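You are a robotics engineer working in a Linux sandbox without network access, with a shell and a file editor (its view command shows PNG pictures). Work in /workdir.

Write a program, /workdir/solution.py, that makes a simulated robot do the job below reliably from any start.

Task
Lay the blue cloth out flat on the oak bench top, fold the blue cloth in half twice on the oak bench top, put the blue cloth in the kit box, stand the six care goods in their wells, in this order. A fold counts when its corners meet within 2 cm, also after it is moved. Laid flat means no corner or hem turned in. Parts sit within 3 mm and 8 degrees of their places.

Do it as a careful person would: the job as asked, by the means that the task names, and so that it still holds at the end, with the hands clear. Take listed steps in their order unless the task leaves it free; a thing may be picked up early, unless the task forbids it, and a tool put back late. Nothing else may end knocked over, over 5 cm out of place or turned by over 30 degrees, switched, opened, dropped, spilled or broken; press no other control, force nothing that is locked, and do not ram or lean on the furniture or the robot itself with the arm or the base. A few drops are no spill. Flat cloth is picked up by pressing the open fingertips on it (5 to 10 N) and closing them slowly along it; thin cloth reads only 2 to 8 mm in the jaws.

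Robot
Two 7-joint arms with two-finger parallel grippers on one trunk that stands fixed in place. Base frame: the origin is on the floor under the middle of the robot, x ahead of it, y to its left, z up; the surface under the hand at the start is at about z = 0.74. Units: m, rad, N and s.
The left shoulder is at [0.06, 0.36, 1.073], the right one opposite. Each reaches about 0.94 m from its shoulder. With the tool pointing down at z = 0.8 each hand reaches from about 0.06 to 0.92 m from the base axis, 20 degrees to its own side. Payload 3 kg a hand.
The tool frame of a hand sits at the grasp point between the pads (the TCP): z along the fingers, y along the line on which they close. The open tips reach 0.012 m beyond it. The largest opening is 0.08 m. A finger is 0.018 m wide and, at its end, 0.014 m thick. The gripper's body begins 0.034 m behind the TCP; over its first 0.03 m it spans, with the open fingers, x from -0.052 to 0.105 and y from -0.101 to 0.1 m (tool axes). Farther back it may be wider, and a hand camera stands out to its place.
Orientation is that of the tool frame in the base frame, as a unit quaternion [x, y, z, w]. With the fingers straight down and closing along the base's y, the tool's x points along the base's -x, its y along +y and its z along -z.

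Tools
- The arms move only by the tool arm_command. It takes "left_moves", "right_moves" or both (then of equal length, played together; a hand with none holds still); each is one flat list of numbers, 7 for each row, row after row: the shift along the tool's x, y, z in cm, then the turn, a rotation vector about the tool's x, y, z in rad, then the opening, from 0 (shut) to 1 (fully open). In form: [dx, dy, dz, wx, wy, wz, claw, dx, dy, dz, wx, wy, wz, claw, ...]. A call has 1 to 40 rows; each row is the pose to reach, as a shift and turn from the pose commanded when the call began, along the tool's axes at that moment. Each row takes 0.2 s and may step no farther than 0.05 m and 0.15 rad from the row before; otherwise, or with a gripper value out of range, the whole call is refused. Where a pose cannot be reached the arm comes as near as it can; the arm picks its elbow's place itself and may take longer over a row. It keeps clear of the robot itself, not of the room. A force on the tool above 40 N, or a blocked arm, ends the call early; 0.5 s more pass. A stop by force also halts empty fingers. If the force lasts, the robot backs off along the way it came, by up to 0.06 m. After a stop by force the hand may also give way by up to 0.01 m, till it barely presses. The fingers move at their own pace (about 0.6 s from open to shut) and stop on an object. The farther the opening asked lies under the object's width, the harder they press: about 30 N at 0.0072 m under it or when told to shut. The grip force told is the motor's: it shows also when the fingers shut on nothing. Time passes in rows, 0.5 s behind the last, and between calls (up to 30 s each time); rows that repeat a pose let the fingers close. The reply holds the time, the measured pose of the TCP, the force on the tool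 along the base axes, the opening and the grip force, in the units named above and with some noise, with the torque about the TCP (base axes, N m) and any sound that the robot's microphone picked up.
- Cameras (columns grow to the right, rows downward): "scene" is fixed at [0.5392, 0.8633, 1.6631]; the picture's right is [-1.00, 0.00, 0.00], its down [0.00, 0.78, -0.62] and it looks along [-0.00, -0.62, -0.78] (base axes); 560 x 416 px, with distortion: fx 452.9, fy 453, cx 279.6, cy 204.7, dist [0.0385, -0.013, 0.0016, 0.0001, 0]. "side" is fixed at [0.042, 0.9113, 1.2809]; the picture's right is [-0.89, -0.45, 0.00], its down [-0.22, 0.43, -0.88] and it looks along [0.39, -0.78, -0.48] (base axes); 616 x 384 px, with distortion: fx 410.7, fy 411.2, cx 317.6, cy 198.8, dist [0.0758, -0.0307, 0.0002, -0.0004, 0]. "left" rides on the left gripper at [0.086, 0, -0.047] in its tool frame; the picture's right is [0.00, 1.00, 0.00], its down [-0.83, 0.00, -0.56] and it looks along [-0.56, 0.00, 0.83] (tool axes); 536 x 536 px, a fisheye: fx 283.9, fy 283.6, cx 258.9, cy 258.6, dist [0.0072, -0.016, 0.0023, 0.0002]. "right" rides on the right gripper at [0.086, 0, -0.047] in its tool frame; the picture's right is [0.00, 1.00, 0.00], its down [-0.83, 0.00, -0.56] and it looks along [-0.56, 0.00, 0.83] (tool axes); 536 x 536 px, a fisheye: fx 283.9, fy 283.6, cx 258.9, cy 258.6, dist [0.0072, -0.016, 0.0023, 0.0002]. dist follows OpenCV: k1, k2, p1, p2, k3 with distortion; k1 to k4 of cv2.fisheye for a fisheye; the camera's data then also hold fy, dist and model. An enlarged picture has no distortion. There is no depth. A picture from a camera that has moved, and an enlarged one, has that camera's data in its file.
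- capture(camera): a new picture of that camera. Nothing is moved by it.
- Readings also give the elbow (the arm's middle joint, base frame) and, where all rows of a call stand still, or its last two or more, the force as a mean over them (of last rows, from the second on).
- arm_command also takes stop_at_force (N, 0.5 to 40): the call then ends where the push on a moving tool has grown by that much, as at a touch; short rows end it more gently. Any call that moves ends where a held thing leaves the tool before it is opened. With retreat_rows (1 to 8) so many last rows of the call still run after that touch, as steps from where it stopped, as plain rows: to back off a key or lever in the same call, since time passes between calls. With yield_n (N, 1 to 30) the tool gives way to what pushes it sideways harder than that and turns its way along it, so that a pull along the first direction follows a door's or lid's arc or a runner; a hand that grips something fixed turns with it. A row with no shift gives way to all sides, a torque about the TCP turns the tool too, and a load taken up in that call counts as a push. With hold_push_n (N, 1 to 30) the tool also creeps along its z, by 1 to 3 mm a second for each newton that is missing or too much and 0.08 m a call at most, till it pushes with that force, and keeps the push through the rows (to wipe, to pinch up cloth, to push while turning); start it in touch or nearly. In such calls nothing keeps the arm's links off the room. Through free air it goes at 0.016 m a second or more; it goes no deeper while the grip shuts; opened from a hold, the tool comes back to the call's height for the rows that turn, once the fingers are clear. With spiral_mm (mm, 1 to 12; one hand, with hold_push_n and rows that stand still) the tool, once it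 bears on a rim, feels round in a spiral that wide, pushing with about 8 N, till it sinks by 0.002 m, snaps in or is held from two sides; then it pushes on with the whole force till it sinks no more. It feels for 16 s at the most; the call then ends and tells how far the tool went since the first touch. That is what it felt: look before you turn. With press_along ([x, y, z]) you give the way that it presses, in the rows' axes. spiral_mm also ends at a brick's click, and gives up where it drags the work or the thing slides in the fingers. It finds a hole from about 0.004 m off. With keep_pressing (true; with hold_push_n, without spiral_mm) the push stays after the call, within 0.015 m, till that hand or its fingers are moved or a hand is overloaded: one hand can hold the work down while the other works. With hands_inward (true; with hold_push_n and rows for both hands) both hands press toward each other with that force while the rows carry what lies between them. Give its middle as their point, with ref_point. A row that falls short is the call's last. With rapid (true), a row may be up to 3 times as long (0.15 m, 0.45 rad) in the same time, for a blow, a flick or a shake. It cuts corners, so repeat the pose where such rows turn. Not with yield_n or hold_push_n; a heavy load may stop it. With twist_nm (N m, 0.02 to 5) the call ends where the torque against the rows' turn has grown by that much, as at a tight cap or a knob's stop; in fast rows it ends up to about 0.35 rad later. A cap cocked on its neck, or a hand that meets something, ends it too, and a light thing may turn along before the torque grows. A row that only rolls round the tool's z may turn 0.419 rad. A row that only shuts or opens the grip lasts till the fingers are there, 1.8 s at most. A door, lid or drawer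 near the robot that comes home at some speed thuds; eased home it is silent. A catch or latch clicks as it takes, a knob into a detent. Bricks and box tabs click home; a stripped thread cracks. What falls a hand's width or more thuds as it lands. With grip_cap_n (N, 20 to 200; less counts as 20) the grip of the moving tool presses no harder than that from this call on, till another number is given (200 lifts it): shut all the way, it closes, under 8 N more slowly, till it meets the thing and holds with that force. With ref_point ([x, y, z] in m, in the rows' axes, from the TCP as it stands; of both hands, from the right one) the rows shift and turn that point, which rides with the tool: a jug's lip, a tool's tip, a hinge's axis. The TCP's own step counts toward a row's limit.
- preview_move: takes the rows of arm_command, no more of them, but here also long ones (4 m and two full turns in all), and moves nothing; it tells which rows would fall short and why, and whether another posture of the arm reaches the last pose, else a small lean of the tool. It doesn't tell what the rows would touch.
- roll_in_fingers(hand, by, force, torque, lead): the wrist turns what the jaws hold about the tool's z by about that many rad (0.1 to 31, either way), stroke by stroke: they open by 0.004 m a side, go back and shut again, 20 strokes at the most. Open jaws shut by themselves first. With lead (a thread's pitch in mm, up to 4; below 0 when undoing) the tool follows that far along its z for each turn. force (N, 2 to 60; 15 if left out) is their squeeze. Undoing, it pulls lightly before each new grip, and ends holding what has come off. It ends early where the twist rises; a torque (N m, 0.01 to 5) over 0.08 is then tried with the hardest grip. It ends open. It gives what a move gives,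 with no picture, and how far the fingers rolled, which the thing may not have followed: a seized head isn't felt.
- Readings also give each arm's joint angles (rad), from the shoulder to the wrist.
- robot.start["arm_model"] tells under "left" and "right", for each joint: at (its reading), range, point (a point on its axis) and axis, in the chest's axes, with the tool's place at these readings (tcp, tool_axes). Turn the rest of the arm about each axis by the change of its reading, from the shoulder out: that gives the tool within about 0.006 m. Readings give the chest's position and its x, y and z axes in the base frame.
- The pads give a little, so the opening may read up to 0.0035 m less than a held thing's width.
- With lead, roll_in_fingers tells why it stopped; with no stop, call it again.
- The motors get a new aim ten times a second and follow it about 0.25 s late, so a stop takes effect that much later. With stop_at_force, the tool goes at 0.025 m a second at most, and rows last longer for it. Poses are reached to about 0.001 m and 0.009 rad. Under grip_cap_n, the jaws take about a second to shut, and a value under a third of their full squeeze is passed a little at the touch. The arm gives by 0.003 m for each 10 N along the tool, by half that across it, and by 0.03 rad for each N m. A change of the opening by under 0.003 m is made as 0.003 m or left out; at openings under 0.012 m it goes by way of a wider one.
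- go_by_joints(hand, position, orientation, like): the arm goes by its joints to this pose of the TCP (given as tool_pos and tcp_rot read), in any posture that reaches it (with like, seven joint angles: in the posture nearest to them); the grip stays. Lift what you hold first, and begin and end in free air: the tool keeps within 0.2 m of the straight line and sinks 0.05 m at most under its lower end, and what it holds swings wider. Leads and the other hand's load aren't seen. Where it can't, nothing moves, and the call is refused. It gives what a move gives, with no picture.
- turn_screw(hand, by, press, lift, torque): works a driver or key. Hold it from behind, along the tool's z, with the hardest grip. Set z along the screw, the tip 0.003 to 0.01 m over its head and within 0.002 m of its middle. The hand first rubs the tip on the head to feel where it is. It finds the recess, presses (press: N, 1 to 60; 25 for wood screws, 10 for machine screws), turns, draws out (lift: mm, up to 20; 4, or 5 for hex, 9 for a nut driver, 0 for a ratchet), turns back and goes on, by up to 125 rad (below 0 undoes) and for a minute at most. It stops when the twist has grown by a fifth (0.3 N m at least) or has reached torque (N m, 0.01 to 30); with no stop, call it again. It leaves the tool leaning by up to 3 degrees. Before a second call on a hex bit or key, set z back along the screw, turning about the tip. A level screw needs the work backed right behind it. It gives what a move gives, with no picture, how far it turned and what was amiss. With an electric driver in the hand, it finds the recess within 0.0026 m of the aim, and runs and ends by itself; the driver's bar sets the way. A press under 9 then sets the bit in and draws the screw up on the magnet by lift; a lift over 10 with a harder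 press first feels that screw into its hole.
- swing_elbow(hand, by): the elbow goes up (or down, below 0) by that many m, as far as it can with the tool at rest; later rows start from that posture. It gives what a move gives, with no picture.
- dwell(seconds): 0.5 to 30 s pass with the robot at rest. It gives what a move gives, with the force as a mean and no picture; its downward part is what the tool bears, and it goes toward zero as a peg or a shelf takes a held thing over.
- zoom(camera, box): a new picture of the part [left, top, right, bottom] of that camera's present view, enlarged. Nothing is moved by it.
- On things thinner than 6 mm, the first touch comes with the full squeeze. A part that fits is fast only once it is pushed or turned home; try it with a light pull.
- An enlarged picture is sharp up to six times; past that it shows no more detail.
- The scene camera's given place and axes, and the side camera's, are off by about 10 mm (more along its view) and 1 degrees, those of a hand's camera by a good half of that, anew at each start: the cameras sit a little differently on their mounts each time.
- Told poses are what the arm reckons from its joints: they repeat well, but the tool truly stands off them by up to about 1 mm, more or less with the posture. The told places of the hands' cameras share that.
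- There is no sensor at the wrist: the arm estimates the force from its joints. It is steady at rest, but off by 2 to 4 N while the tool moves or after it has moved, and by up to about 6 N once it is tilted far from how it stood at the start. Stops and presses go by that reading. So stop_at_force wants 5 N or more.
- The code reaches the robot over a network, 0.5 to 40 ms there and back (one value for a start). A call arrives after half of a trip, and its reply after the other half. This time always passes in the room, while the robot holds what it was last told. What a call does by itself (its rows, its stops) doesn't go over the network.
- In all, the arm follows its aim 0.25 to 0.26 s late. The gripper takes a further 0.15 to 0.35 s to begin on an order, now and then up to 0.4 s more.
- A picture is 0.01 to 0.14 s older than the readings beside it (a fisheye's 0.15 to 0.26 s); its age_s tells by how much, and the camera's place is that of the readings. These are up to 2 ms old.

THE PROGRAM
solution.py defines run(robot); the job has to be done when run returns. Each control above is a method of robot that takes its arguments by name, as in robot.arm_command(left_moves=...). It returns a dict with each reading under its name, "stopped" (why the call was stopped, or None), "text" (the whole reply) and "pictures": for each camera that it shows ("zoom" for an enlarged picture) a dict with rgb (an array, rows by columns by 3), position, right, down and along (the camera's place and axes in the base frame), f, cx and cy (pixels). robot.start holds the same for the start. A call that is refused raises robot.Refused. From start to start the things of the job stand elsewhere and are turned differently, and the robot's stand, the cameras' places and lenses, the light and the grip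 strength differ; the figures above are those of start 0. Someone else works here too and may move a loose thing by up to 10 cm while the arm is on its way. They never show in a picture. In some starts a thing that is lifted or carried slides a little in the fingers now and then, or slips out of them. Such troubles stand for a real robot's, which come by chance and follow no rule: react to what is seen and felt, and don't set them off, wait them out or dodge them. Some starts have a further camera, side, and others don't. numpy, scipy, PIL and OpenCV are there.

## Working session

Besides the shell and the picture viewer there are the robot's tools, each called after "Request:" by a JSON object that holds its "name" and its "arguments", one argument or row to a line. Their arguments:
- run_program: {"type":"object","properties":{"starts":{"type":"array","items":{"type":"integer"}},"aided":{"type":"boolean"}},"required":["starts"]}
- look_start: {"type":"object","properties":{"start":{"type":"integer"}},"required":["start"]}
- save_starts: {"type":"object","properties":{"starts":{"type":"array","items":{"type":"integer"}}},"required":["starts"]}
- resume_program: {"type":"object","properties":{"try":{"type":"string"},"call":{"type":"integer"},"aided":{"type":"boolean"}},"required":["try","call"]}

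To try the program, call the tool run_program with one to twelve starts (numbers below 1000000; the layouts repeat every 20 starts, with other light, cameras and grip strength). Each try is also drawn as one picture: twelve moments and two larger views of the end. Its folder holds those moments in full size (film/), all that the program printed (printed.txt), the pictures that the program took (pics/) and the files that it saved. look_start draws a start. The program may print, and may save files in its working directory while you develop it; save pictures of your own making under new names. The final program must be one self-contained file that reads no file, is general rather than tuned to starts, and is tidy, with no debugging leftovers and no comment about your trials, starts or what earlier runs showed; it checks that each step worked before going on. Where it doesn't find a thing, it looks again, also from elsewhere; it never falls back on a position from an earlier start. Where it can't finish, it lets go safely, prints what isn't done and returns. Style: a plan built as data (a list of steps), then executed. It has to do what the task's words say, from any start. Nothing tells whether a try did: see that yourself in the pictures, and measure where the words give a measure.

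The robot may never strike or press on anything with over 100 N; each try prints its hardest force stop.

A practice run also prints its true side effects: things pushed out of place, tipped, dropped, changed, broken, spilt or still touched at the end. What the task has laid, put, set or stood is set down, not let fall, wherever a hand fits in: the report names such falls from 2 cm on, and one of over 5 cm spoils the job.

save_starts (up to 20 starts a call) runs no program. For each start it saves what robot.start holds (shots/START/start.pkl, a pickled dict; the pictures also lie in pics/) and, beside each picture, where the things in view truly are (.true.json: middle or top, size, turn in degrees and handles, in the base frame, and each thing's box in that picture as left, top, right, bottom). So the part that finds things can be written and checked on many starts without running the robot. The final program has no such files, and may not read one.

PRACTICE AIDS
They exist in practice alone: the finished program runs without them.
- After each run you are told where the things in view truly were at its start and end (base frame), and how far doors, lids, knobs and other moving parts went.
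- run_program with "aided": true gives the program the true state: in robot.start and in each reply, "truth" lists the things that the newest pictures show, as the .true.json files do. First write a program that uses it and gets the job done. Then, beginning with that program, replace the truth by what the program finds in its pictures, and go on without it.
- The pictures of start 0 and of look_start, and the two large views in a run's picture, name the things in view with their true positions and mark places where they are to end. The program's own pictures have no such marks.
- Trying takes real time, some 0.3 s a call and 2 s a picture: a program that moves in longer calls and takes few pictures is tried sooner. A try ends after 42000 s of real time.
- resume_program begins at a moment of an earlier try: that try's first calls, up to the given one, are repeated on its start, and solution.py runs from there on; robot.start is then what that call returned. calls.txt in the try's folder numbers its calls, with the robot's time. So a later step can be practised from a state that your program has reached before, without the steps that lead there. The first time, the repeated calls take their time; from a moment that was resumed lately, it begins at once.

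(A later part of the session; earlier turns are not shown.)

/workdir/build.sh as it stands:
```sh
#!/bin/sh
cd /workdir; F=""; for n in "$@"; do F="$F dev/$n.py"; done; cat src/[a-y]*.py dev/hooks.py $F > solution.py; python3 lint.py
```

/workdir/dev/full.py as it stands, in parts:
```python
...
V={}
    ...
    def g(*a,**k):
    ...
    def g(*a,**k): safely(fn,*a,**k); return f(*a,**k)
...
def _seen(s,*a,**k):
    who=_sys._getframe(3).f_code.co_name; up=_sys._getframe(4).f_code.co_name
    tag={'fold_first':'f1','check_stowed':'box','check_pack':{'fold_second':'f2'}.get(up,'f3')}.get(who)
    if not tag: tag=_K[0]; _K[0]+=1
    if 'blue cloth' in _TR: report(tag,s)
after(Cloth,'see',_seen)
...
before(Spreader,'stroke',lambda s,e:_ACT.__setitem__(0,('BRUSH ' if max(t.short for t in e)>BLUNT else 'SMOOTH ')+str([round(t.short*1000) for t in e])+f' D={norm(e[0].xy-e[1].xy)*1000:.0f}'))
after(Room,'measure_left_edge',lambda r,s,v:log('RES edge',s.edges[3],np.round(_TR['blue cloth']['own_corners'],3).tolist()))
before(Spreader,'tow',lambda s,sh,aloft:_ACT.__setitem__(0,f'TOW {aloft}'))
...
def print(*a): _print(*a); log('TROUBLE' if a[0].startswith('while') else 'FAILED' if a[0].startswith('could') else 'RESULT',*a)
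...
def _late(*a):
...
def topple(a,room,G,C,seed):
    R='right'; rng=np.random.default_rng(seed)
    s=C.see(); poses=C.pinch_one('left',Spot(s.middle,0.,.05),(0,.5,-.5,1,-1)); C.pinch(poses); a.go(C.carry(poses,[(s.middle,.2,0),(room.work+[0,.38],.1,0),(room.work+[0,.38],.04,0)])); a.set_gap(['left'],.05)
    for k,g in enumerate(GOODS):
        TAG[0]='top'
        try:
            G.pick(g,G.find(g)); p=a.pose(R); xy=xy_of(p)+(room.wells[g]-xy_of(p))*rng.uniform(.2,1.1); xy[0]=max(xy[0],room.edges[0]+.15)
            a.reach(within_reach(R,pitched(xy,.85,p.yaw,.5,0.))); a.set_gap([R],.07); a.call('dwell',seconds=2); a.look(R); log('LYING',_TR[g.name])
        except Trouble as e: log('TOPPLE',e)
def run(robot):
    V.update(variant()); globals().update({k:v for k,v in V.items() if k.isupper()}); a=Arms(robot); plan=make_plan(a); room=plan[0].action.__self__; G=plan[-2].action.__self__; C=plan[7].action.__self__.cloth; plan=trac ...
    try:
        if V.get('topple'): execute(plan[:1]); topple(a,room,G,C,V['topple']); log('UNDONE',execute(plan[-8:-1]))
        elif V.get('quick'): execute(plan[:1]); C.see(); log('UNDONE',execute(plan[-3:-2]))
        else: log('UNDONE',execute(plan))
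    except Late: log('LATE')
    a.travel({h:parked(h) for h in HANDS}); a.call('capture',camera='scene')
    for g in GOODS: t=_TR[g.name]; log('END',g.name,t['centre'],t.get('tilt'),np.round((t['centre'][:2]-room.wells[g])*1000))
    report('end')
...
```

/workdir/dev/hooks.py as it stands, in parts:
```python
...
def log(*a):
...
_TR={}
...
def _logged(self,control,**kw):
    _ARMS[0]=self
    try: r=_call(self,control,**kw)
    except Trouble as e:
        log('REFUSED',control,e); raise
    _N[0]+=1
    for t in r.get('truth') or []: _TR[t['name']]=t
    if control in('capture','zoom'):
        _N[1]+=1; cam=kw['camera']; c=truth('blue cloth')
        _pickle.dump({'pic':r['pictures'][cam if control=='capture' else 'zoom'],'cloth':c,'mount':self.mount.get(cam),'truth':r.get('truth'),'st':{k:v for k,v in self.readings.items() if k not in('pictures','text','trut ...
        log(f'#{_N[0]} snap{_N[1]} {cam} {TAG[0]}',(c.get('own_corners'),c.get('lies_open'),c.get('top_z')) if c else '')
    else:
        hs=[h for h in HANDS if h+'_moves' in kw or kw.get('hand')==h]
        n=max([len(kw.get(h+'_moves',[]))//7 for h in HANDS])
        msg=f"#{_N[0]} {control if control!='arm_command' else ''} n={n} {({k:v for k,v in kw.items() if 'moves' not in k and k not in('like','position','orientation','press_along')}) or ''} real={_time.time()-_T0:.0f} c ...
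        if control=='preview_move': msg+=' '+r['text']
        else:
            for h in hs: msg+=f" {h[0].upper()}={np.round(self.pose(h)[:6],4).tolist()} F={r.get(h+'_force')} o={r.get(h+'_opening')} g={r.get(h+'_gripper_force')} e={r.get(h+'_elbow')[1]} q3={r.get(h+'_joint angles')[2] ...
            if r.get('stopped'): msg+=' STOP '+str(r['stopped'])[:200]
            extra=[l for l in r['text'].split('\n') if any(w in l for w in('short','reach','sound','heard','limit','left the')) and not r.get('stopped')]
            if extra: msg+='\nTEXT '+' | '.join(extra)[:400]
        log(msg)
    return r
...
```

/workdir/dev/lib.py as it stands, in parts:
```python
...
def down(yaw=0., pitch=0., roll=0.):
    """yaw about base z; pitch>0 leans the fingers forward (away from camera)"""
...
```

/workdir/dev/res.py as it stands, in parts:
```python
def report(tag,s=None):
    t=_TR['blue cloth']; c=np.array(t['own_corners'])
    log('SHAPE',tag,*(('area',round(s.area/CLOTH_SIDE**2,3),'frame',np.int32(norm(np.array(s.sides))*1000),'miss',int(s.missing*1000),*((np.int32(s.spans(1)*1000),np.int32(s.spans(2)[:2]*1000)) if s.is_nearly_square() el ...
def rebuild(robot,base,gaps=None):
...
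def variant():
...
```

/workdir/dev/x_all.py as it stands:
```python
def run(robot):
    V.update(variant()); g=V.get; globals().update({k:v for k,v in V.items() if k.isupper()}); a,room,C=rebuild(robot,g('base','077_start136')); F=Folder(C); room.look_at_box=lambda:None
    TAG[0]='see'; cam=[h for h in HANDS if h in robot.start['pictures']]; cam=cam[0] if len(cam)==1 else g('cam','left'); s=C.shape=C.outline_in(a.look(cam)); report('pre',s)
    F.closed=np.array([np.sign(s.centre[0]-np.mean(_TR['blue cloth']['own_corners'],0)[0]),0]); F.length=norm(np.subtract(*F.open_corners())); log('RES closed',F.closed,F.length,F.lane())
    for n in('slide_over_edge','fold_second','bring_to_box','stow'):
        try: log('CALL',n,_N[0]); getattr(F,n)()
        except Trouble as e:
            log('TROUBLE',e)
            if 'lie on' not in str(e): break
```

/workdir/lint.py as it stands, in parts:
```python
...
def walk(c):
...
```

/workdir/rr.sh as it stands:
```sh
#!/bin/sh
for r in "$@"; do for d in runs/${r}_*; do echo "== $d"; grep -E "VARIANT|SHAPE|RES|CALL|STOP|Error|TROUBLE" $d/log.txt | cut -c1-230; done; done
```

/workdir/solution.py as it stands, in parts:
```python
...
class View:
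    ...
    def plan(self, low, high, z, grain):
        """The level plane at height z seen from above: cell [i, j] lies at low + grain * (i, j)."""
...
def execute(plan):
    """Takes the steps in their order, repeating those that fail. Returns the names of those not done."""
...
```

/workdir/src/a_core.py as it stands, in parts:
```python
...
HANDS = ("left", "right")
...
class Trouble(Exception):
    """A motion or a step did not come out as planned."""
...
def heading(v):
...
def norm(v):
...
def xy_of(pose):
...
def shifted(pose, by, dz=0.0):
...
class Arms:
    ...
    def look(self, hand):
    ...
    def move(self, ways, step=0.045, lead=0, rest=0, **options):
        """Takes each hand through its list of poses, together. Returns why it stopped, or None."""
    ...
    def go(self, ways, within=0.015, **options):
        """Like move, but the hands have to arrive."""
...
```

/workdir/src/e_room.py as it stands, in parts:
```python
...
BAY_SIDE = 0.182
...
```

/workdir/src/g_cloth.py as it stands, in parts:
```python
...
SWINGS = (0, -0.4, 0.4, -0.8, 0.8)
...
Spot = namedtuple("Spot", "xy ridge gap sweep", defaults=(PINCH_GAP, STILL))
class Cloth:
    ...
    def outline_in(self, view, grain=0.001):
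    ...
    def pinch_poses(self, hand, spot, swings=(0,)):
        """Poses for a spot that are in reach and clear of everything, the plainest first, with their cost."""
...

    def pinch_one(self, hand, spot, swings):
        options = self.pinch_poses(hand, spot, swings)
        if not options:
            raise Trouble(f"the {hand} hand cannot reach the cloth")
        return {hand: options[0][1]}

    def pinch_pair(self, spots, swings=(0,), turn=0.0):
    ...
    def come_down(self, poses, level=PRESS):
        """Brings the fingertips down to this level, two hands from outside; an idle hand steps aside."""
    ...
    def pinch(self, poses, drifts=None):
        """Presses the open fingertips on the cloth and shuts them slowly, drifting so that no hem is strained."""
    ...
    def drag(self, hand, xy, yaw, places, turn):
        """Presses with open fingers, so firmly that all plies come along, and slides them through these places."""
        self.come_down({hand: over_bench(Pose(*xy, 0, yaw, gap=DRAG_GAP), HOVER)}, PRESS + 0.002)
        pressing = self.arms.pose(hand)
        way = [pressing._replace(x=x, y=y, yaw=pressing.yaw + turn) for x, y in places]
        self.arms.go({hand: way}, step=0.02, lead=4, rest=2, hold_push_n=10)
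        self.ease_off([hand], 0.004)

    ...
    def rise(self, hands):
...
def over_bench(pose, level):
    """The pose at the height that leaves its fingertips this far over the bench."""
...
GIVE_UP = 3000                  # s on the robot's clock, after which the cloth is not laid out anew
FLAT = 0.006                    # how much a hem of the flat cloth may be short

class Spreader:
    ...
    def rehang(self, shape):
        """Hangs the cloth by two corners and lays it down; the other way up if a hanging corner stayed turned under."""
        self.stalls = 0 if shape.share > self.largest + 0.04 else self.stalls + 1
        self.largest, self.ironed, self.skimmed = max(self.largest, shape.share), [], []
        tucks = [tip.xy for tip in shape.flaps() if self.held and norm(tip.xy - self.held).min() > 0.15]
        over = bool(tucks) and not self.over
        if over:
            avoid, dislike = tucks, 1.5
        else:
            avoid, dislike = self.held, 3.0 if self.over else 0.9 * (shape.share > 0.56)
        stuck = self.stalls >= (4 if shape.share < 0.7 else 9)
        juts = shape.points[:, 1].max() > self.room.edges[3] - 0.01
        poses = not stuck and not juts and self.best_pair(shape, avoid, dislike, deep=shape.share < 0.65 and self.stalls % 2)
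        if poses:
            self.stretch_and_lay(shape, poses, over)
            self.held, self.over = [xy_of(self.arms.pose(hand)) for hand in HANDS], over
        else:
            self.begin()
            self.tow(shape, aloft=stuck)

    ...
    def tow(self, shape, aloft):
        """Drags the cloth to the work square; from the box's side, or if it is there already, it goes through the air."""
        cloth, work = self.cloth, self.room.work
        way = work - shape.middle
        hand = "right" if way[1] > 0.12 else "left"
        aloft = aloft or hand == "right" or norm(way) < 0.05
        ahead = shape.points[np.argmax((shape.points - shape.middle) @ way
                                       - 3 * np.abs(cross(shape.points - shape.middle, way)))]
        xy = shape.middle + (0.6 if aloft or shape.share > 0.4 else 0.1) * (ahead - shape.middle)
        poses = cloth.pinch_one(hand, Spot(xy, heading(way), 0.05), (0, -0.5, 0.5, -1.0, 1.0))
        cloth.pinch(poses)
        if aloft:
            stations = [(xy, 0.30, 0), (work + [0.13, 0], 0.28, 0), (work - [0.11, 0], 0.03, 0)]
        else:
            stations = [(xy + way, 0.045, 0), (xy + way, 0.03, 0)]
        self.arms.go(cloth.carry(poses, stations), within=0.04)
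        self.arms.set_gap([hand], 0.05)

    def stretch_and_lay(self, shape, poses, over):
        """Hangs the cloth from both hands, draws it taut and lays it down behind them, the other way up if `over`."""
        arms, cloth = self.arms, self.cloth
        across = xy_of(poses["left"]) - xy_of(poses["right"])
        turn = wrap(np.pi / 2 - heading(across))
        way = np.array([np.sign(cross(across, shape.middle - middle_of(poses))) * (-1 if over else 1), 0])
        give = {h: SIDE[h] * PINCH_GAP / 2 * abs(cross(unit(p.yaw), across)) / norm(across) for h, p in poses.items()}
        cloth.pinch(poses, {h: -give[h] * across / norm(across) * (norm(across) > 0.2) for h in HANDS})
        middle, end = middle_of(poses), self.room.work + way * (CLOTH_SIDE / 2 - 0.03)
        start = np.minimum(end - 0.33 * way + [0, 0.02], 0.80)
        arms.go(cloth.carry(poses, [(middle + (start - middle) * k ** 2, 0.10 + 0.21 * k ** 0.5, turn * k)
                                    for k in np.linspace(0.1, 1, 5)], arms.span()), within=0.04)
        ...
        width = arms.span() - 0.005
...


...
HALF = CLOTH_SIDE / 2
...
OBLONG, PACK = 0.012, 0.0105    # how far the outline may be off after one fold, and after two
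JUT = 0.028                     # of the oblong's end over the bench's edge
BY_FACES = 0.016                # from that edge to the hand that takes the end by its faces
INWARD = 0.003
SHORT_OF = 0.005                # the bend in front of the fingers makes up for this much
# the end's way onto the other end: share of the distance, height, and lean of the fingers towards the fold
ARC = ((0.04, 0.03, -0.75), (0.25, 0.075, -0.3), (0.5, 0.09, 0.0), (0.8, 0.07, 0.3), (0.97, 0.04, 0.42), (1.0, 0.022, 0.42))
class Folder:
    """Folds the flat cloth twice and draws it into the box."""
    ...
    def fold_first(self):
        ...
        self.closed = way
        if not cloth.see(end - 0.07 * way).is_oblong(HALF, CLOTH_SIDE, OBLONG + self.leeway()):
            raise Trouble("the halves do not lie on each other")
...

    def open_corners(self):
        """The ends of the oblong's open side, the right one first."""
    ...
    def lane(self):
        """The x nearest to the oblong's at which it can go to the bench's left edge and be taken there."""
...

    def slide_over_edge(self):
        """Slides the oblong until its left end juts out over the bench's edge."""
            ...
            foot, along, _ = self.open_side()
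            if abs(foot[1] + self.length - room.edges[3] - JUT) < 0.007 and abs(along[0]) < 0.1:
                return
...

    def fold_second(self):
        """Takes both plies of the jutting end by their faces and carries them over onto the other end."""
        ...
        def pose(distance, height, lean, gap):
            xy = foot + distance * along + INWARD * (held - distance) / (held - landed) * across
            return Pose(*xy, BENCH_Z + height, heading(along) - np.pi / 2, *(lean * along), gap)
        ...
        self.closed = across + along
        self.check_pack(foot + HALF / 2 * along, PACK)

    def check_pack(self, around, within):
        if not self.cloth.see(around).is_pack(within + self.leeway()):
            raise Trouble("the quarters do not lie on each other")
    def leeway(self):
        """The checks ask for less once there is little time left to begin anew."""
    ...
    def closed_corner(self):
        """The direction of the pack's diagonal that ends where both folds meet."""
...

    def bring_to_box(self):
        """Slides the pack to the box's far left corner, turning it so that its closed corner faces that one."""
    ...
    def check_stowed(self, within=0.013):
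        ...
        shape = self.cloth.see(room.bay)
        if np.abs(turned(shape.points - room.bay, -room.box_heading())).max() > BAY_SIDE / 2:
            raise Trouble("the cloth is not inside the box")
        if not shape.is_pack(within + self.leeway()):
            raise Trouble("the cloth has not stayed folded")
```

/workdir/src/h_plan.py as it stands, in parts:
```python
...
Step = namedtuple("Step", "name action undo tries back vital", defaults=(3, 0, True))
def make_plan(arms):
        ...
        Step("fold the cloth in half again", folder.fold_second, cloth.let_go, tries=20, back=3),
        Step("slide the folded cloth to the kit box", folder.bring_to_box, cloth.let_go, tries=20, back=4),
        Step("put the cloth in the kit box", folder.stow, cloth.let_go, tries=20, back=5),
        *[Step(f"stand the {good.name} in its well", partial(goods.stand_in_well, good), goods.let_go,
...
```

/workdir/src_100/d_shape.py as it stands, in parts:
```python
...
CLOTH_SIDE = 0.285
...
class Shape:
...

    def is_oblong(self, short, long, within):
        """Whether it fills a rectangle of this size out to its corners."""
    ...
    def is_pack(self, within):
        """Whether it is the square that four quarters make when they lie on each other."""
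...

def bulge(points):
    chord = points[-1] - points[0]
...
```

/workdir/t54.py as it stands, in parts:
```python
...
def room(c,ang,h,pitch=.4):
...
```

View /workdir/v/s.png

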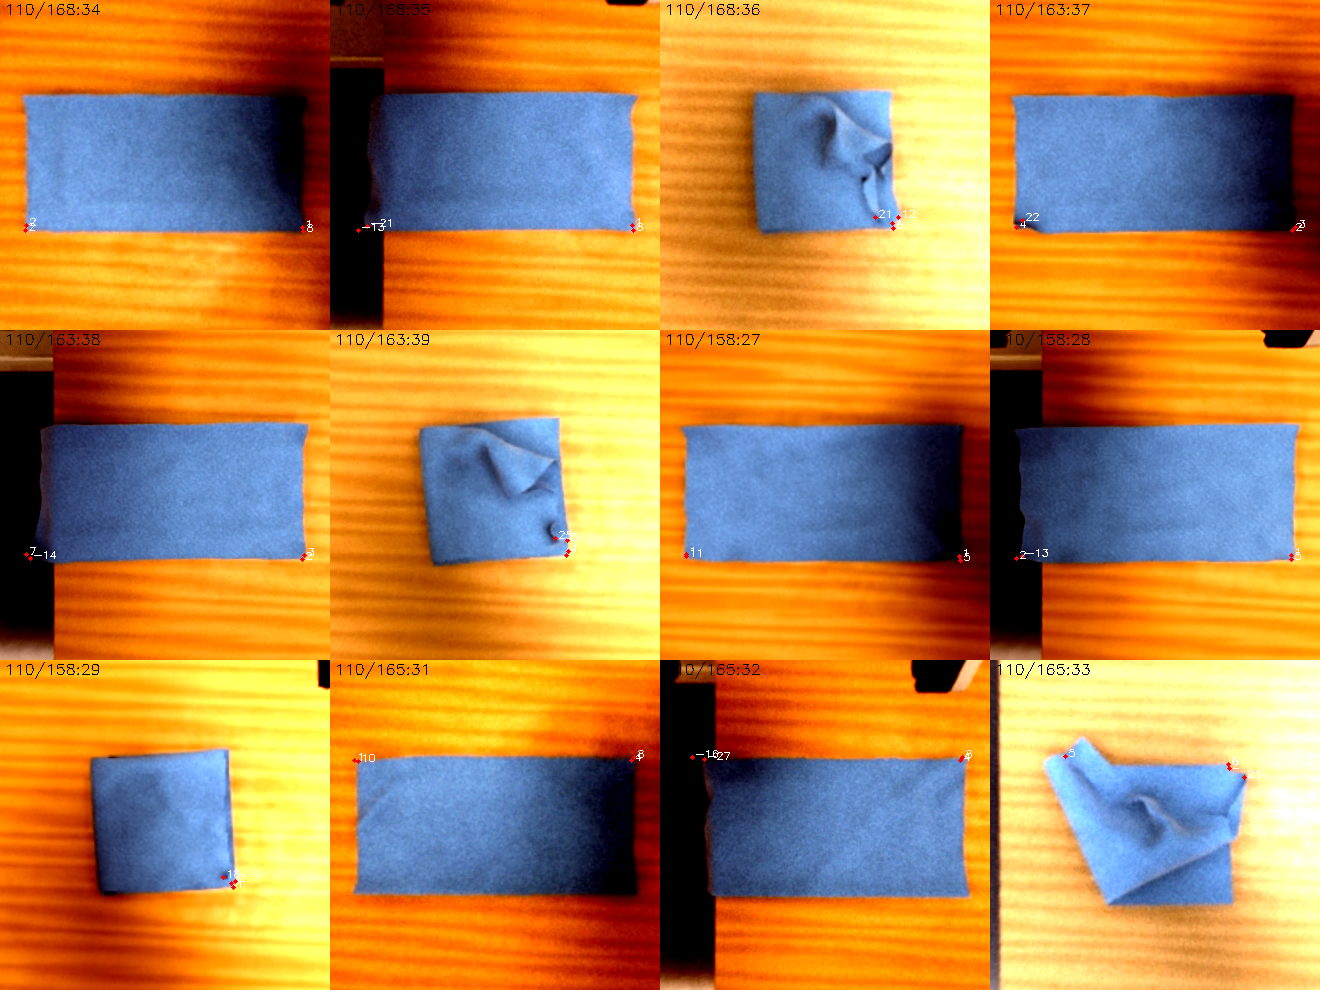

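```bash
cd /workdir && cp -r src src_110 && python3 - <<'E'
import re
p='src/g_cloth.py'; s=open(p).read()
def rep(a,b,n=1):
    global s
    assert s.count(a)==n,(a,s.count(a)); s=s.replace(a,b)
rep('''JUT = 0.028                     # of the oblong's end over the bench's edge
BY_FACES = 0.016                # from that edge to the hand that takes the end by its faces
INWARD = 0.003
SHORT_OF = 0.005                # the bend in front of the fingers makes up for this much
''','''JUT = 0.021                     # of the oblong's end over the bench's edge; a longer end would droop and stay bent
BY_FACES = 0.016                # from that edge to the hand that takes the end by its faces
SHORT_OF, OUTWARD = 0.001, 0.004    # where that end is laid: the box's rim will push the upper plies back a little
OVER_PACK = 0.006               # height of fingertips that just clear four plies
''')
rep("foot + distance * along + INWARD * (held - distance) / (held - landed) * across","foot + distance * along - OUTWARD * (held - distance) / (held - landed) * across")
rep("- JUT) < 0.007 and","- JUT) < 0.005 and")
rep('''        self.check_pack(foot + HALF / 2 * along, PACK)
''','''        self.check_pack(foot + HALF / 2 * along, PACK + 0.004)

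    def smooth_pack(self):
        """Skims the pack towards its open corner, which lays the top corner down."""
        cloth, centre, outward = self.cloth, self.cloth.shape.centre, -self.closed_corner()
        poses = cloth.pinch_one("left", Spot(centre + 0.03 * outward, heading(outward), 0.0, 0.085 * outward), SWINGS)
        cloth.come_down(poses, OVER_PACK)
        self.arms.move({"left": [over_bench(shifted(poses["left"], 0.085 * outward), OVER_PACK)]}, step=0.008)
        cloth.rise(poses)
        self.check_pack(centre, PACK)
''')
rep('''        self.arms.go({hand: way}, step=0.02, lead=4, rest=2, hold_push_n=10)
        self.ease_off''','''        if self.arms.move({hand: way}, step=0.02, lead=4, rest=2, hold_push_n=10):
            self.arms.go({hand: [p._replace(z=self.arms.pose(hand).z) for p in way[-1:]]}, step=0.02, lead=2, hold_push_n=8)
        self.ease_off''')
rep('''        over = bool(tucks) and not self.over
''','''        if self.held and not tucks and shape.share > 0.72 and self.stalls % 3 == 2:
            tucks = sorted(shape.frame, key=lambda xy: norm(xy - self.held).min())[2:]
        over = bool(tucks) and not self.over
''')
rep("[0, 0.02], 0.80)","[0, 0.02], FARTHEST)")
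rep('''FLAT = 0.006 ''','''FARTHEST = 0.85                 # x at which the hands can still hang it up
FLAT = 0.006 ''')
rep('''        poses = cloth.pinch_one(hand, Spot(xy, heading(way), 0.05), (0, -0.5, 0.5, -1.0, 1.0))
        cloth.pinch(poses)
''','''        spots = chain([Spot(xy, heading(way), 0.05)], (Spot(xy, heading(way), 0.03) for xy in shape.places_near(xy)))
        poses = cloth.pinch_one(hand, spots, np.arange(-1.5, 1.6, 0.5))
        xy = xy_of(poses[hand])
        cloth.pinch(poses)
''')
rep('''    def pinch_one(self, hand, spot, swings):
        options = self.pinch_poses(hand, spot, swings)
        if not options:
            raise Trouble(f"the {hand} hand cannot reach the cloth")
        return {hand: options[0][1]}
''','''    def pinch_one(self, hand, spots, swings):
        """The plainest pose for the first of these spots that has one."""
        for spot in spots:
            if options := self.pinch_poses(hand, spot, swings):
                return {hand: options[0][1]}
        raise Trouble(f"the {hand} hand cannot reach the cloth")
''')
rep('''Spot(centre + 0.03 * outward, heading(outward), 0.0, 0.085 * outward), SWINGS)''','''[Spot(centre + 0.03 * outward, heading(outward), 0.0, 0.085 * outward)], SWINGS)''')
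rep('''.max() > BAY_SIDE / 2:''','''.max() > BAY_SIDE / 2 + 0.006:''')
rep('''        if not shape.is_pack(within + self.leeway()):
            raise Trouble("the cloth has not stayed folded")''','''        if not shape.is_oblong(HALF, HALF, within + self.leeway(), rounded=0.022):
            raise Trouble("the cloth has not stayed folded")''')
rep('''.is_oblong(HALF, CLOTH_SIDE, OBLONG + self.leeway()):''','''.is_oblong(HALF, CLOTH_SIDE, OBLONG + self.leeway(), rounded=0.016):''')
rep('''.is_pack(within + self.leeway()):''','''.is_oblong(HALF, HALF, within + self.leeway(), rounded=within + 0.006):''')
open(p,'w').write(s)
p='src/d_shape.py'; s=open(p).read()
i=s.index('    def is_oblong'); j=s.index('def bulge(points)')
s=s[:i]+'''    def is_oblong(self, short, long, within, rounded):
        """Whether it fills a rectangle of about this size, out to corners that are rounded by no more than that."""
        size = norm(np.array(self.sides))
        return bool(len(self.vertices) >= 4 and np.abs(size - [short, long]).max() < within
                    and self.missing < rounded and self.area > (size[0] - rounded) * (size[1] - rounded))

    def places_near(self, xy):
        """Places spread over the cloth, well inside its outline, the nearest to this one first."""
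        outline = np.float32(self.points)
        grid = product(*(np.arange(column.min(), column.max(), 0.02) for column in self.points.T))
        inside = [np.array(place) for place in grid if cv2.pointPolygonTest(outline, place, True) > 0.012]
        return sorted(inside, key=lambda place: norm(place - xy))


'''+s[j:]
open(p,'w').write(s)
p='src/h_plan.py'; s=open(p).read()
rep('''        Step("slide the folded cloth to the kit box", folder.bring_to_box, cloth.let_go, tries=20, back=4),
        Step("put the cloth in the kit box", folder.stow, cloth.let_go, tries=20, back=5),''','''        Step("smooth the folded cloth", folder.smooth_pack, cloth.let_go, tries=20, back=4),
        Step("slide the folded cloth to the kit box", folder.bring_to_box, cloth.let_go, tries=20, back=5),
        Step("put the cloth in the kit box", folder.stow, cloth.let_go, tries=20, back=6),''')
open(p,'w').write(s)
p='dev/res.py'; s=open(p).read()
rep("{'fold_second':'f2'}","{'fold_second':'f2','smooth_pack':'sm'}")
open(p,'w').write(s)
p='dev/full.py'; s=open(p).read()
rep("Spot(s.middle,0.,.05),","[Spot(s.middle,0.,.05)],")
open(p,'w').write(s)
p='dev/hooks.py'; s=open(p).read()
rep("(c-c.mean(0))[:,:2]*1000","(c-c.mean(0))*1000") if "(c-c.mean(0))[:,:2]*1000" in s else None
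open(p,'w').write(s)
p='dev/res.py'; s=open(p).read()
if "(c-c.mean(0))[:,:2]*1000" in s: rep("(c-c.mean(0))[:,:2]*1000","(c-c.mean(0))*1000")
open(p,'w').write(s)
E
cp dev/x.py dev/x_stow.py; cat > dev/x.py <<'E'
def run(robot):
    V.update(variant()); g=V.get; globals().update({k:v for k,v in V.items() if k.isupper()}); a,room,C=rebuild(robot,g('base','077_start136')); F=Folder(C); room.look_at_box=lambda:None
    TAG[0]='see'; cam=[h for h in HANDS if h in robot.start['pictures']]; cam=cam[0] if len(cam)==1 else g('cam','left'); s=C.shape=C.outline_in(a.look(cam)); report('pre',s)
    F.closed=np.array([np.sign(s.centre[0]-np.mean(_TR['blue cloth']['own_corners'],0)[0]),0]); F.length=norm(np.subtract(*F.open_corners())); log('RES closed',F.closed,F.length,F.lane())
    for n in g('steps',('slide_over_edge','fold_second','smooth_pack','bring_to_box','stow')):
        if isinstance(n,float): globals()['OVER_PACK']=n; n='smooth_pack'
        try: log('CALL',n,_N[0]); getattr(F,n)()
        except Trouble as e:
            log('TROUBLE',e)
            if 'lie on' not in str(e): break
E
./build.sh res full x; grep -n '^13[01] ' runs/110_start158/calls.txt | head; cat > queue.txt <<'E'
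base='110_start158',JUT=.028,SHORT_OF=.005,OUTWARD=-.003,steps=('slide_over_edge','fold_second',.007,.0055,.004)
base='110_start158'
E
```

```text
attr? room min
attr? goods get
unused start_id
unused thing
130:130 237.2 s capture
131:131 240.0 s arm_commandTraceback (most recent call last):
  File "<stdin>", line 93, in <module>
  File "<stdin>", line 5, in rep
AssertionError: ("{'fold_second':'f2'}", 0)
```

Request:
{"name": "resume_program", "arguments": {
  "try": "110_start158",
  "call": 130,
  "aided": true
}}

```text
start 158: the program crashed; ended at 255 s after 8 calls; force stops 0; side effects: none; picture: runs/113_start158/film.png
truly, at the start (base frame, m): blue cloth middle [0.644, 0.336, 0.758], its own corners [[0.549, 0.361, 0.762], [0.623, 0.332, 0.741], [0.617, 0.275, 0.755], [0.681, 0.449, 0.741]], 29% lying open; oak bench top top [0.69, 0.01, 0.74], turned -90.0 degrees; kit box top [0.6, -0.168, 0.744], turned -90.0 degrees; teal wash bottle middle [0.533, -0.497, 0.775], turned 136.0 degrees; yellow wax stick middle [0.396, -0.26, 0.768], turned -74.0 degrees; pink polish jar middle [0.565, -0.009, 0.761], turned -105.0 degrees; red dusting brush middle [0.408, -0.408, 0.768], turned -8.0 degrees; green silk reel middle [0.446, -0.416, 0.763], turned 88.0 degrees; purple pearl vial middle [0.474, -0.211, 0.765], turned 117.0 degrees; navy kit box middle [0.6, -0.22, 0.753], turned -90.0 degrees
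truly, at the end (base frame, m): blue cloth middle [0.606, 0.492, 0.742], its own corners [[0.541, 0.627, 0.725], [0.539, 0.634, 0.74], [0.538, 0.35, 0.745], [0.542, 0.35, 0.741]], 50% lying open; oak bench top top [0.69, 0.01, 0.74], turned -90.0 degrees; kit box top [0.6, -0.168, 0.744], turned -90.0 degrees; teal wash bottle middle [0.533, -0.497, 0.775], turned 136.0 degrees; yellow wax stick middle [0.396, -0.26, 0.768], turned -74.0 degrees; pink polish jar middle [0.641, -0.438, 0.761], turned -147.0 degrees; red dusting brush middle [0.408, -0.408, 0.768], turned -8.0 degrees; green silk reel middle [0.446, -0.416, 0.763], turned 88.0 degrees; purple pearl vial middle [0.474, -0.211, 0.765], turned 117.0 degrees; navy kit box middle [0.6, -0.22, 0.753], turned -90.0 degrees; orange seed bead jar middle [0.97, 0.51, 0.782], turned -99.0 degrees; green seed bead jar middle [0.985, 0.42, 0.782], turned -90.0 degrees; purple seed bead jar middle [0.975, 0.33, 0.782], turned -81.0 degrees
Traceback (most recent call last):
  File "solution.py", line 2110, in run
    try: log('CALL',n,_N[0]); getattr(F,n)()
                              ~~~~~~~~~~~~^^
  File "solution.py", line 1806, in slide_over_edge
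    room.measure_left_edge(view)
    ~~~~~~~~~~~~~~~~~~~~~~^^^^^^
  File "solution.py", line 2038, in g
    r=f(*a,**k); safely(fn,r,*a,**k); return r
  File "solution.py", line 854, in measure_left_edge
    places = view.places(edge_pixels(view, self.edges * [-1, 1, -1, 1], 3), BENCH_Z)
                         ~~~~~~~~~~~^^^^^^^^^^^^^^^^^^^^^^^^^^^^^^^^^^^^^^
  File "solution.py", line 423, in edge_pixels
    out, along = OUTWARD[k], OUTWARD[3 if k < 2 else 1]
                 ~~~~~~~^^^
TypeError: 'float' object is not subscriptable
```

Request:
{"name": "resume_program", "arguments": {
  "try": "110_start158",
  "call": 130,
  "aided": true
}}

```text
start 158: the program crashed; ended at 255 s after 8 calls; force stops 0; side effects: none; picture: runs/114_start158/film.png
truly, at the start (base frame, m): blue cloth middle [0.644, 0.336, 0.758], its own corners [[0.549, 0.361, 0.762], [0.623, 0.332, 0.741], [0.617, 0.275, 0.755], [0.681, 0.449, 0.741]], 29% lying open; oak bench top top [0.69, 0.01, 0.74], turned -90.0 degrees; kit box top [0.6, -0.168, 0.744], turned -90.0 degrees; teal wash bottle middle [0.533, -0.497, 0.775], turned 136.0 degrees; yellow wax stick middle [0.396, -0.26, 0.768], turned -74.0 degrees; pink polish jar middle [0.565, -0.009, 0.761], turned -105.0 degrees; red dusting brush middle [0.408, -0.408, 0.768], turned -8.0 degrees; green silk reel middle [0.446, -0.416, 0.763], turned 88.0 degrees; purple pearl vial middle [0.474, -0.211, 0.765], turned 117.0 degrees; navy kit box middle [0.6, -0.22, 0.753], turned -90.0 degrees
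truly, at the end (base frame, m): blue cloth middle [0.606, 0.483, 0.743], its own corners [[0.543, 0.623, 0.733], [0.54, 0.625, 0.748], [0.539, 0.341, 0.745], [0.543, 0.342, 0.741]], 51% lying open; oak bench top top [0.69, 0.01, 0.74], turned -90.0 degrees; kit box top [0.6, -0.168, 0.744], turned -90.0 degrees; teal wash bottle middle [0.533, -0.497, 0.775], turned 136.0 degrees; yellow wax stick middle [0.396, -0.26, 0.768], turned -74.0 degrees; pink polish jar middle [0.641, -0.438, 0.761], turned -147.0 degrees; red dusting brush middle [0.408, -0.408, 0.768], turned -8.0 degrees; green silk reel middle [0.446, -0.416, 0.763], turned 88.0 degrees; purple pearl vial middle [0.474, -0.211, 0.765], turned 117.0 degrees; navy kit box middle [0.6, -0.22, 0.753], turned -90.0 degrees; orange seed bead jar middle [0.97, 0.51, 0.782], turned -99.0 degrees; green seed bead jar middle [0.985, 0.42, 0.782], turned -90.0 degrees; purple seed bead jar middle [0.975, 0.33, 0.782], turned -81.0 degrees
Traceback (most recent call last):
  File "solution.py", line 2110, in run
    try: log('CALL',n,_N[0]); getattr(F,n)()
                              ~~~~~~~~~~~~^^
  File "solution.py", line 1806, in slide_over_edge
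    room.measure_left_edge(view)
    ~~~~~~~~~~~~~~~~~~~~~~^^^^^^
  File "solution.py", line 2038, in g
    r=f(*a,**k); safely(fn,r,*a,**k); return r
  File "solution.py", line 854, in measure_left_edge
    places = view.places(edge_pixels(view, self.edges * [-1, 1, -1, 1], 3), BENCH_Z)
                         ~~~~~~~~~~~^^^^^^^^^^^^^^^^^^^^^^^^^^^^^^^^^^^^^^
  File "solution.py", line 423, in edge_pixels
    out, along = OUTWARD[k], OUTWARD[3 if k < 2 else 1]
                 ~~~~~~~^^^
TypeError: 'float' object is not subscriptable
```

```bash
cd /workdir; ./rr.sh 113 114
```

```text
== runs/113_start158
VARIANT base='110_start158',JUT=.028,SHORT_OF=.005,OUTWARD=-.003,steps=('slide_over_edge','fold_second',.007,.0055,.004)
SHAPE pre area 0.495 frame [143 292] miss 6 | open 0.51 top 0.755 [ 10 283   6 282 283 282] [[3, 141], [1, 141], [-4, -142], [1, -141]]
RES closed [1. 0.] 0.2850100795820344 0.6104000000000002
CALL slide_over_edge 1
== runs/114_start158
VARIANT base='110_start158'
SHAPE pre area 0.495 frame [144 291] miss 6 | open 0.51 top 0.755 [ 10 283   6 282 283 282] [[3, 141], [1, 141], [-4, -142], [1, -141]]
RES closed [1. 0.] 0.285004539669359 0.6104000000000002
CALL slide_over_edge 1
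```

```bash
cd /workdir && sed -i 's/SHORT_OF, OUTWARD = 0.001, 0.004    #/SHORT_OF, WIDE_OF = 0.001, 0.004    #/; s/- OUTWARD \* (held/- WIDE_OF * (held/' src/g_cloth.py && grep -n "OUTWARD\|WIDE_OF" src/*.py | cut -c1-140; grep -ln "'fold_second':'f2'\|(c-c.mean(0))\[:,:2\]\|Spot(s.middle" dev/*.py; sed -i "s/{'fold_second':'f2'}/{'fold_second':'f2','smooth_pack':'sm'}/; s/(c-c.mean(0))\[:,:2\]\*1000/(c-c.mean(0))*1000/; s/pinch_one('left',Spot(s.middle,0.,.05),/pinch_one('left',[Spot(s.middle,0.,.05)],/" dev/res.py dev/full.py dev/hooks.py
cat >> lint.py <<'E'
import ast as _a,glob as _g,collections as _c
_t=_a.parse(''.join(open(f).read() for f in sorted(_g.glob('/workdir/src/[a-y]*.py'))))
_n=_c.Counter([x.id for s in _t.body if isinstance(s,_a.Assign) for t in s.targets for x in _a.walk(t) if isinstance(x,_a.Name)]+[s.name for s in _t.body if hasattr(s,'name')])
for k,v in _n.items():
    if v>1: print('DUPLICATE',k)
E
./build.sh res full x; cat > queue.txt <<'E'
base='110_start158',JUT=.028,SHORT_OF=.005,WIDE_OF=-.003,steps=('slide_over_edge','fold_second',.007,.0055,.004)
base='110_start158'
E
```

```text
src/b_bench.py:4:OUTWARD = np.array([[-1.0, 0.0], [1.0, 0.0], [0.0, -1.0], [0.0, 1.0]])     # near, far, right, left edge
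src/b_bench.py:15:            extents.append(np.percentile(places @ OUTWARD.T, 99.9, axis=0))
src/b_bench.py:23:    out, along = OUTWARD[k], OUTWARD[3 if k < 2 else 1]
src/b_bench.py:49:        outward = OUTWARD @ np.array([unit(x[16]), unit(x[16] + np.pi / 2)])
src/g_cloth.py:379:SHORT_OF, WIDE_OF = 0.001, 0.004    # where that end is laid: the box's rim will push the upper plies back a little
src/g_cloth.py:481:            xy = foot + distance * along - WIDE_OF * (held - distance) / (held - landed) * across
dev/full.py
dev/res.py
attr? room min
attr? goods get
unused start_id
unused thing
```

Request:
{"name": "resume_program", "arguments": {
  "try": "110_start158",
  "call": 130,
  "aided": true
}}

```text
start 158: the program ran to its end; ended at 318 s after 35 calls; force stops 0; side effects: none; picture: runs/115_start158/film.png
truly, at the start (base frame, m): blue cloth middle [0.644, 0.336, 0.758], its own corners [[0.549, 0.361, 0.762], [0.623, 0.332, 0.741], [0.617, 0.275, 0.755], [0.681, 0.449, 0.741]], 29% lying open; oak bench top top [0.69, 0.01, 0.74], turned -90.0 degrees; kit box top [0.6, -0.168, 0.744], turned -90.0 degrees; teal wash bottle middle [0.533, -0.497, 0.775], turned 136.0 degrees; yellow wax stick middle [0.396, -0.26, 0.768], turned -74.0 degrees; pink polish jar middle [0.565, -0.009, 0.761], turned -105.0 degrees; red dusting brush middle [0.408, -0.408, 0.768], turned -8.0 degrees; green silk reel middle [0.446, -0.416, 0.763], turned 88.0 degrees; purple pearl vial middle [0.474, -0.211, 0.765], turned 117.0 degrees; navy kit box middle [0.6, -0.22, 0.753], turned -90.0 degrees
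truly, at the end (base frame, m): blue cloth middle [0.568, 0.329, 0.743], its own corners [[0.505, 0.263, 0.752], [0.509, 0.255, 0.742], [0.503, 0.258, 0.741], [0.507, 0.26, 0.741]], 26% lying open; oak bench top top [0.69, 0.01, 0.74], turned -90.0 degrees; kit box top [0.6, -0.168, 0.744], turned -90.0 degrees; teal wash bottle middle [0.533, -0.497, 0.775], turned 136.0 degrees; yellow wax stick middle [0.396, -0.26, 0.768], turned -74.0 degrees; pink polish jar middle [0.641, -0.438, 0.761], turned -147.0 degrees; red dusting brush middle [0.408, -0.408, 0.768], turned -8.0 degrees; green silk reel middle [0.446, -0.416, 0.763], turned 88.0 degrees; purple pearl vial middle [0.474, -0.211, 0.765], turned 117.0 degrees; navy kit box middle [0.6, -0.22, 0.753], turned -90.0 degrees
```

Request:
{"name": "resume_program", "arguments": {
  "try": "110_start158",
  "call": 130,
  "aided": true
}}

```text
start 158: the program ran to its end; ended at 338 s after 41 calls; force stops 0; side effects: none; picture: runs/116_start158/film.png
truly, at the start (base frame, m): blue cloth middle [0.644, 0.336, 0.758], its own corners [[0.549, 0.361, 0.762], [0.623, 0.332, 0.741], [0.617, 0.275, 0.755], [0.681, 0.449, 0.741]], 29% lying open; oak bench top top [0.69, 0.01, 0.74], turned -90.0 degrees; kit box top [0.6, -0.168, 0.744], turned -90.0 degrees; teal wash bottle middle [0.533, -0.497, 0.775], turned 136.0 degrees; yellow wax stick middle [0.396, -0.26, 0.768], turned -74.0 degrees; pink polish jar middle [0.565, -0.009, 0.761], turned -105.0 degrees; red dusting brush middle [0.408, -0.408, 0.768], turned -8.0 degrees; green silk reel middle [0.446, -0.416, 0.763], turned 88.0 degrees; purple pearl vial middle [0.474, -0.211, 0.765], turned 117.0 degrees; navy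 kit box middle [0.6, -0.22, 0.753], turned -90.0 degrees
truly, at the end (base frame, m): blue cloth middle [0.603, -0.169, 0.749], its own corners [[0.662, -0.098, 0.753], [0.666, -0.095, 0.745], [0.673, -0.105, 0.746], [0.674, -0.107, 0.745]], 26% lying open; oak bench top top [0.69, 0.01, 0.74], turned -90.0 degrees; kit box top [0.6, -0.168, 0.744], turned -90.0 degrees; teal wash bottle middle [0.533, -0.497, 0.775], turned 136.0 degrees; yellow wax stick middle [0.396, -0.26, 0.768], turned -74.0 degrees; pink polish jar middle [0.641, -0.438, 0.761], turned -147.0 degrees; red dusting brush middle [0.408, -0.408, 0.768], turned -8.0 degrees; green silk reel middle [0.446, -0.416, 0.763], turned 88.0 degrees; purple pearl vial middle [0.474, -0.211, 0.765], turned 117.0 degrees; navy kit box middle [0.6, -0.22, 0.753], turned -90.0 degrees; orange seed bead jar middle [0.97, 0.51, 0.782], turned -99.0 degrees
```

```bash
cd /workdir; ./rr.sh 115 116
```

```text
== runs/115_start158
VARIANT base='110_start158',JUT=.028,SHORT_OF=.005,WIDE_OF=-.003,steps=('slide_over_edge','fold_second',.007,.0055,.004)
SHAPE pre area 0.496 frame [144 292] miss 7 | open 0.51 top 0.755 [ 10 283   6 282 283 282] [[3, 141, -4], [1, 141, 6], [-4, -142, 0], [1, -141, -4]]
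RES closed [1. 0.] 0.2853706262632677 0.6104000000000002
CALL slide_over_edge 1
RES edge 0.6082058223779736 [[0.541, 0.627, 0.725], [0.538, 0.634, 0.741], [0.537, 0.35, 0.745], [0.542, 0.35, 0.741]]
CALL fold_second 8
SHAPE f2 area 0.251 frame [144 145] miss 4 | open 0.27 top 0.756 [18  6  3 17 19  5] [[4, 7, 11], [2, -5, -3], [-4, -2, -4], [-1, 0, -4]]
CALL smooth_pack 17
SHAPE sm area 0.251 frame [144 144] miss 4 | open 0.26 top 0.754 [13  6  3 12 13  5] [[2, 5, 8], [2, -4, -2], [-4, -1, -3], [-1, 1, -3]]
CALL smooth_pack 23
SHAPE sm area 0.25 frame [143 144] miss 4 | open 0.26 top 0.754 [12  6  3 10 12  5] [[1, 4, 7], [2, -4, -2], [-4, -1, -3], [-1, 1, -3]]
CALL smooth_pack 29
SHAPE sm area 0.251 frame [144 145] miss 5 | open 0.26 top 0.755 [13  6  4 11 12  5] [[-1, 4, 8], [3, -4, -2], [-3, -1, -3], [1, 1, -3]]
== runs/116_start158
VARIANT base='110_start158'
SHAPE pre area 0.495 frame [144 291] miss 6 | open 0.51 top 0.755 [ 10 283   6 282 283 282] [[3, 141, -4], [1, 141, 6], [-4, -142, 0], [1, -141, -4]]
RES closed [1. 0.] 0.285004539669359 0.6104000000000002
CALL slide_over_edge 1
RES edge 0.6081892698431746 [[0.54, 0.623, 0.732], [0.537, 0.625, 0.748], [0.539, 0.341, 0.745], [0.544, 0.342, 0.741]]
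CALL fold_second 8
SHAPE f2 area 0.254 frame [145 147] miss 6 | open 0.26 top 0.757 [ 9 14  3 14 13 15] [[3, -5, 6], [0, -8, -2], [-2, 6, -1], [1, 7, -2]]
CALL smooth_pack 17
SHAPE sm area 0.255 frame [145 147] miss 5 | open 0.26 top 0.757 [ 8 14  4 13 13 15] [[2, -5, 5], [-1, -8, -2], [-3, 6, -1], [1, 7, -2]]
CALL bring_to_box 24
SHAPE f3 area 0.256 frame [146 147] miss 6 | open 0.25 top 0.757 [ 7 14  3 13 13 15] [[-2, 5, 5], [0, 8, -2], [2, -6, -1], [-1, -7, -2]]
CALL stow 32
SHAPE box area 0.258 frame [148 149] miss 10 | open 0.26 top 0.766 [ 9 12  2 17 14 14] [[-7, 3, 6], [-3, 6, -2], [4, -4, -1], [5, -6, -2]]
```

```bash
cd /workdir && sed -i 's/SHORT_OF, WIDE_OF = 0.001, 0.004 /SHORT_OF, WIDE_OF = 0.007, 0.004 /' src/g_cloth.py && python3 - <<'E'
p='dev/full.py'; s=open(p).read()
s=s.replace("        elif V.get('quick')","""        elif V.get('loop'):
            execute(plan[:7])
            while True: log('UNDONE',execute(plan[7:-8])); _late()
        elif V.get('quick')""")
open(p,'w').write(s)
E
./build.sh res full; python3 - <<'E'
open('/workdir/queue.txt','w').write('\n'.join(['limit=52,loop=1']*8+['limit=52,loop=1,JUT=.024']*4)+'\n')
E
python3 -c "
import ast;ast.parse(open('/workdir/solution.py').read())"
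```

```text
attr? room min
attr? goods get
unused start_id
unused thing
unused rebuild
```

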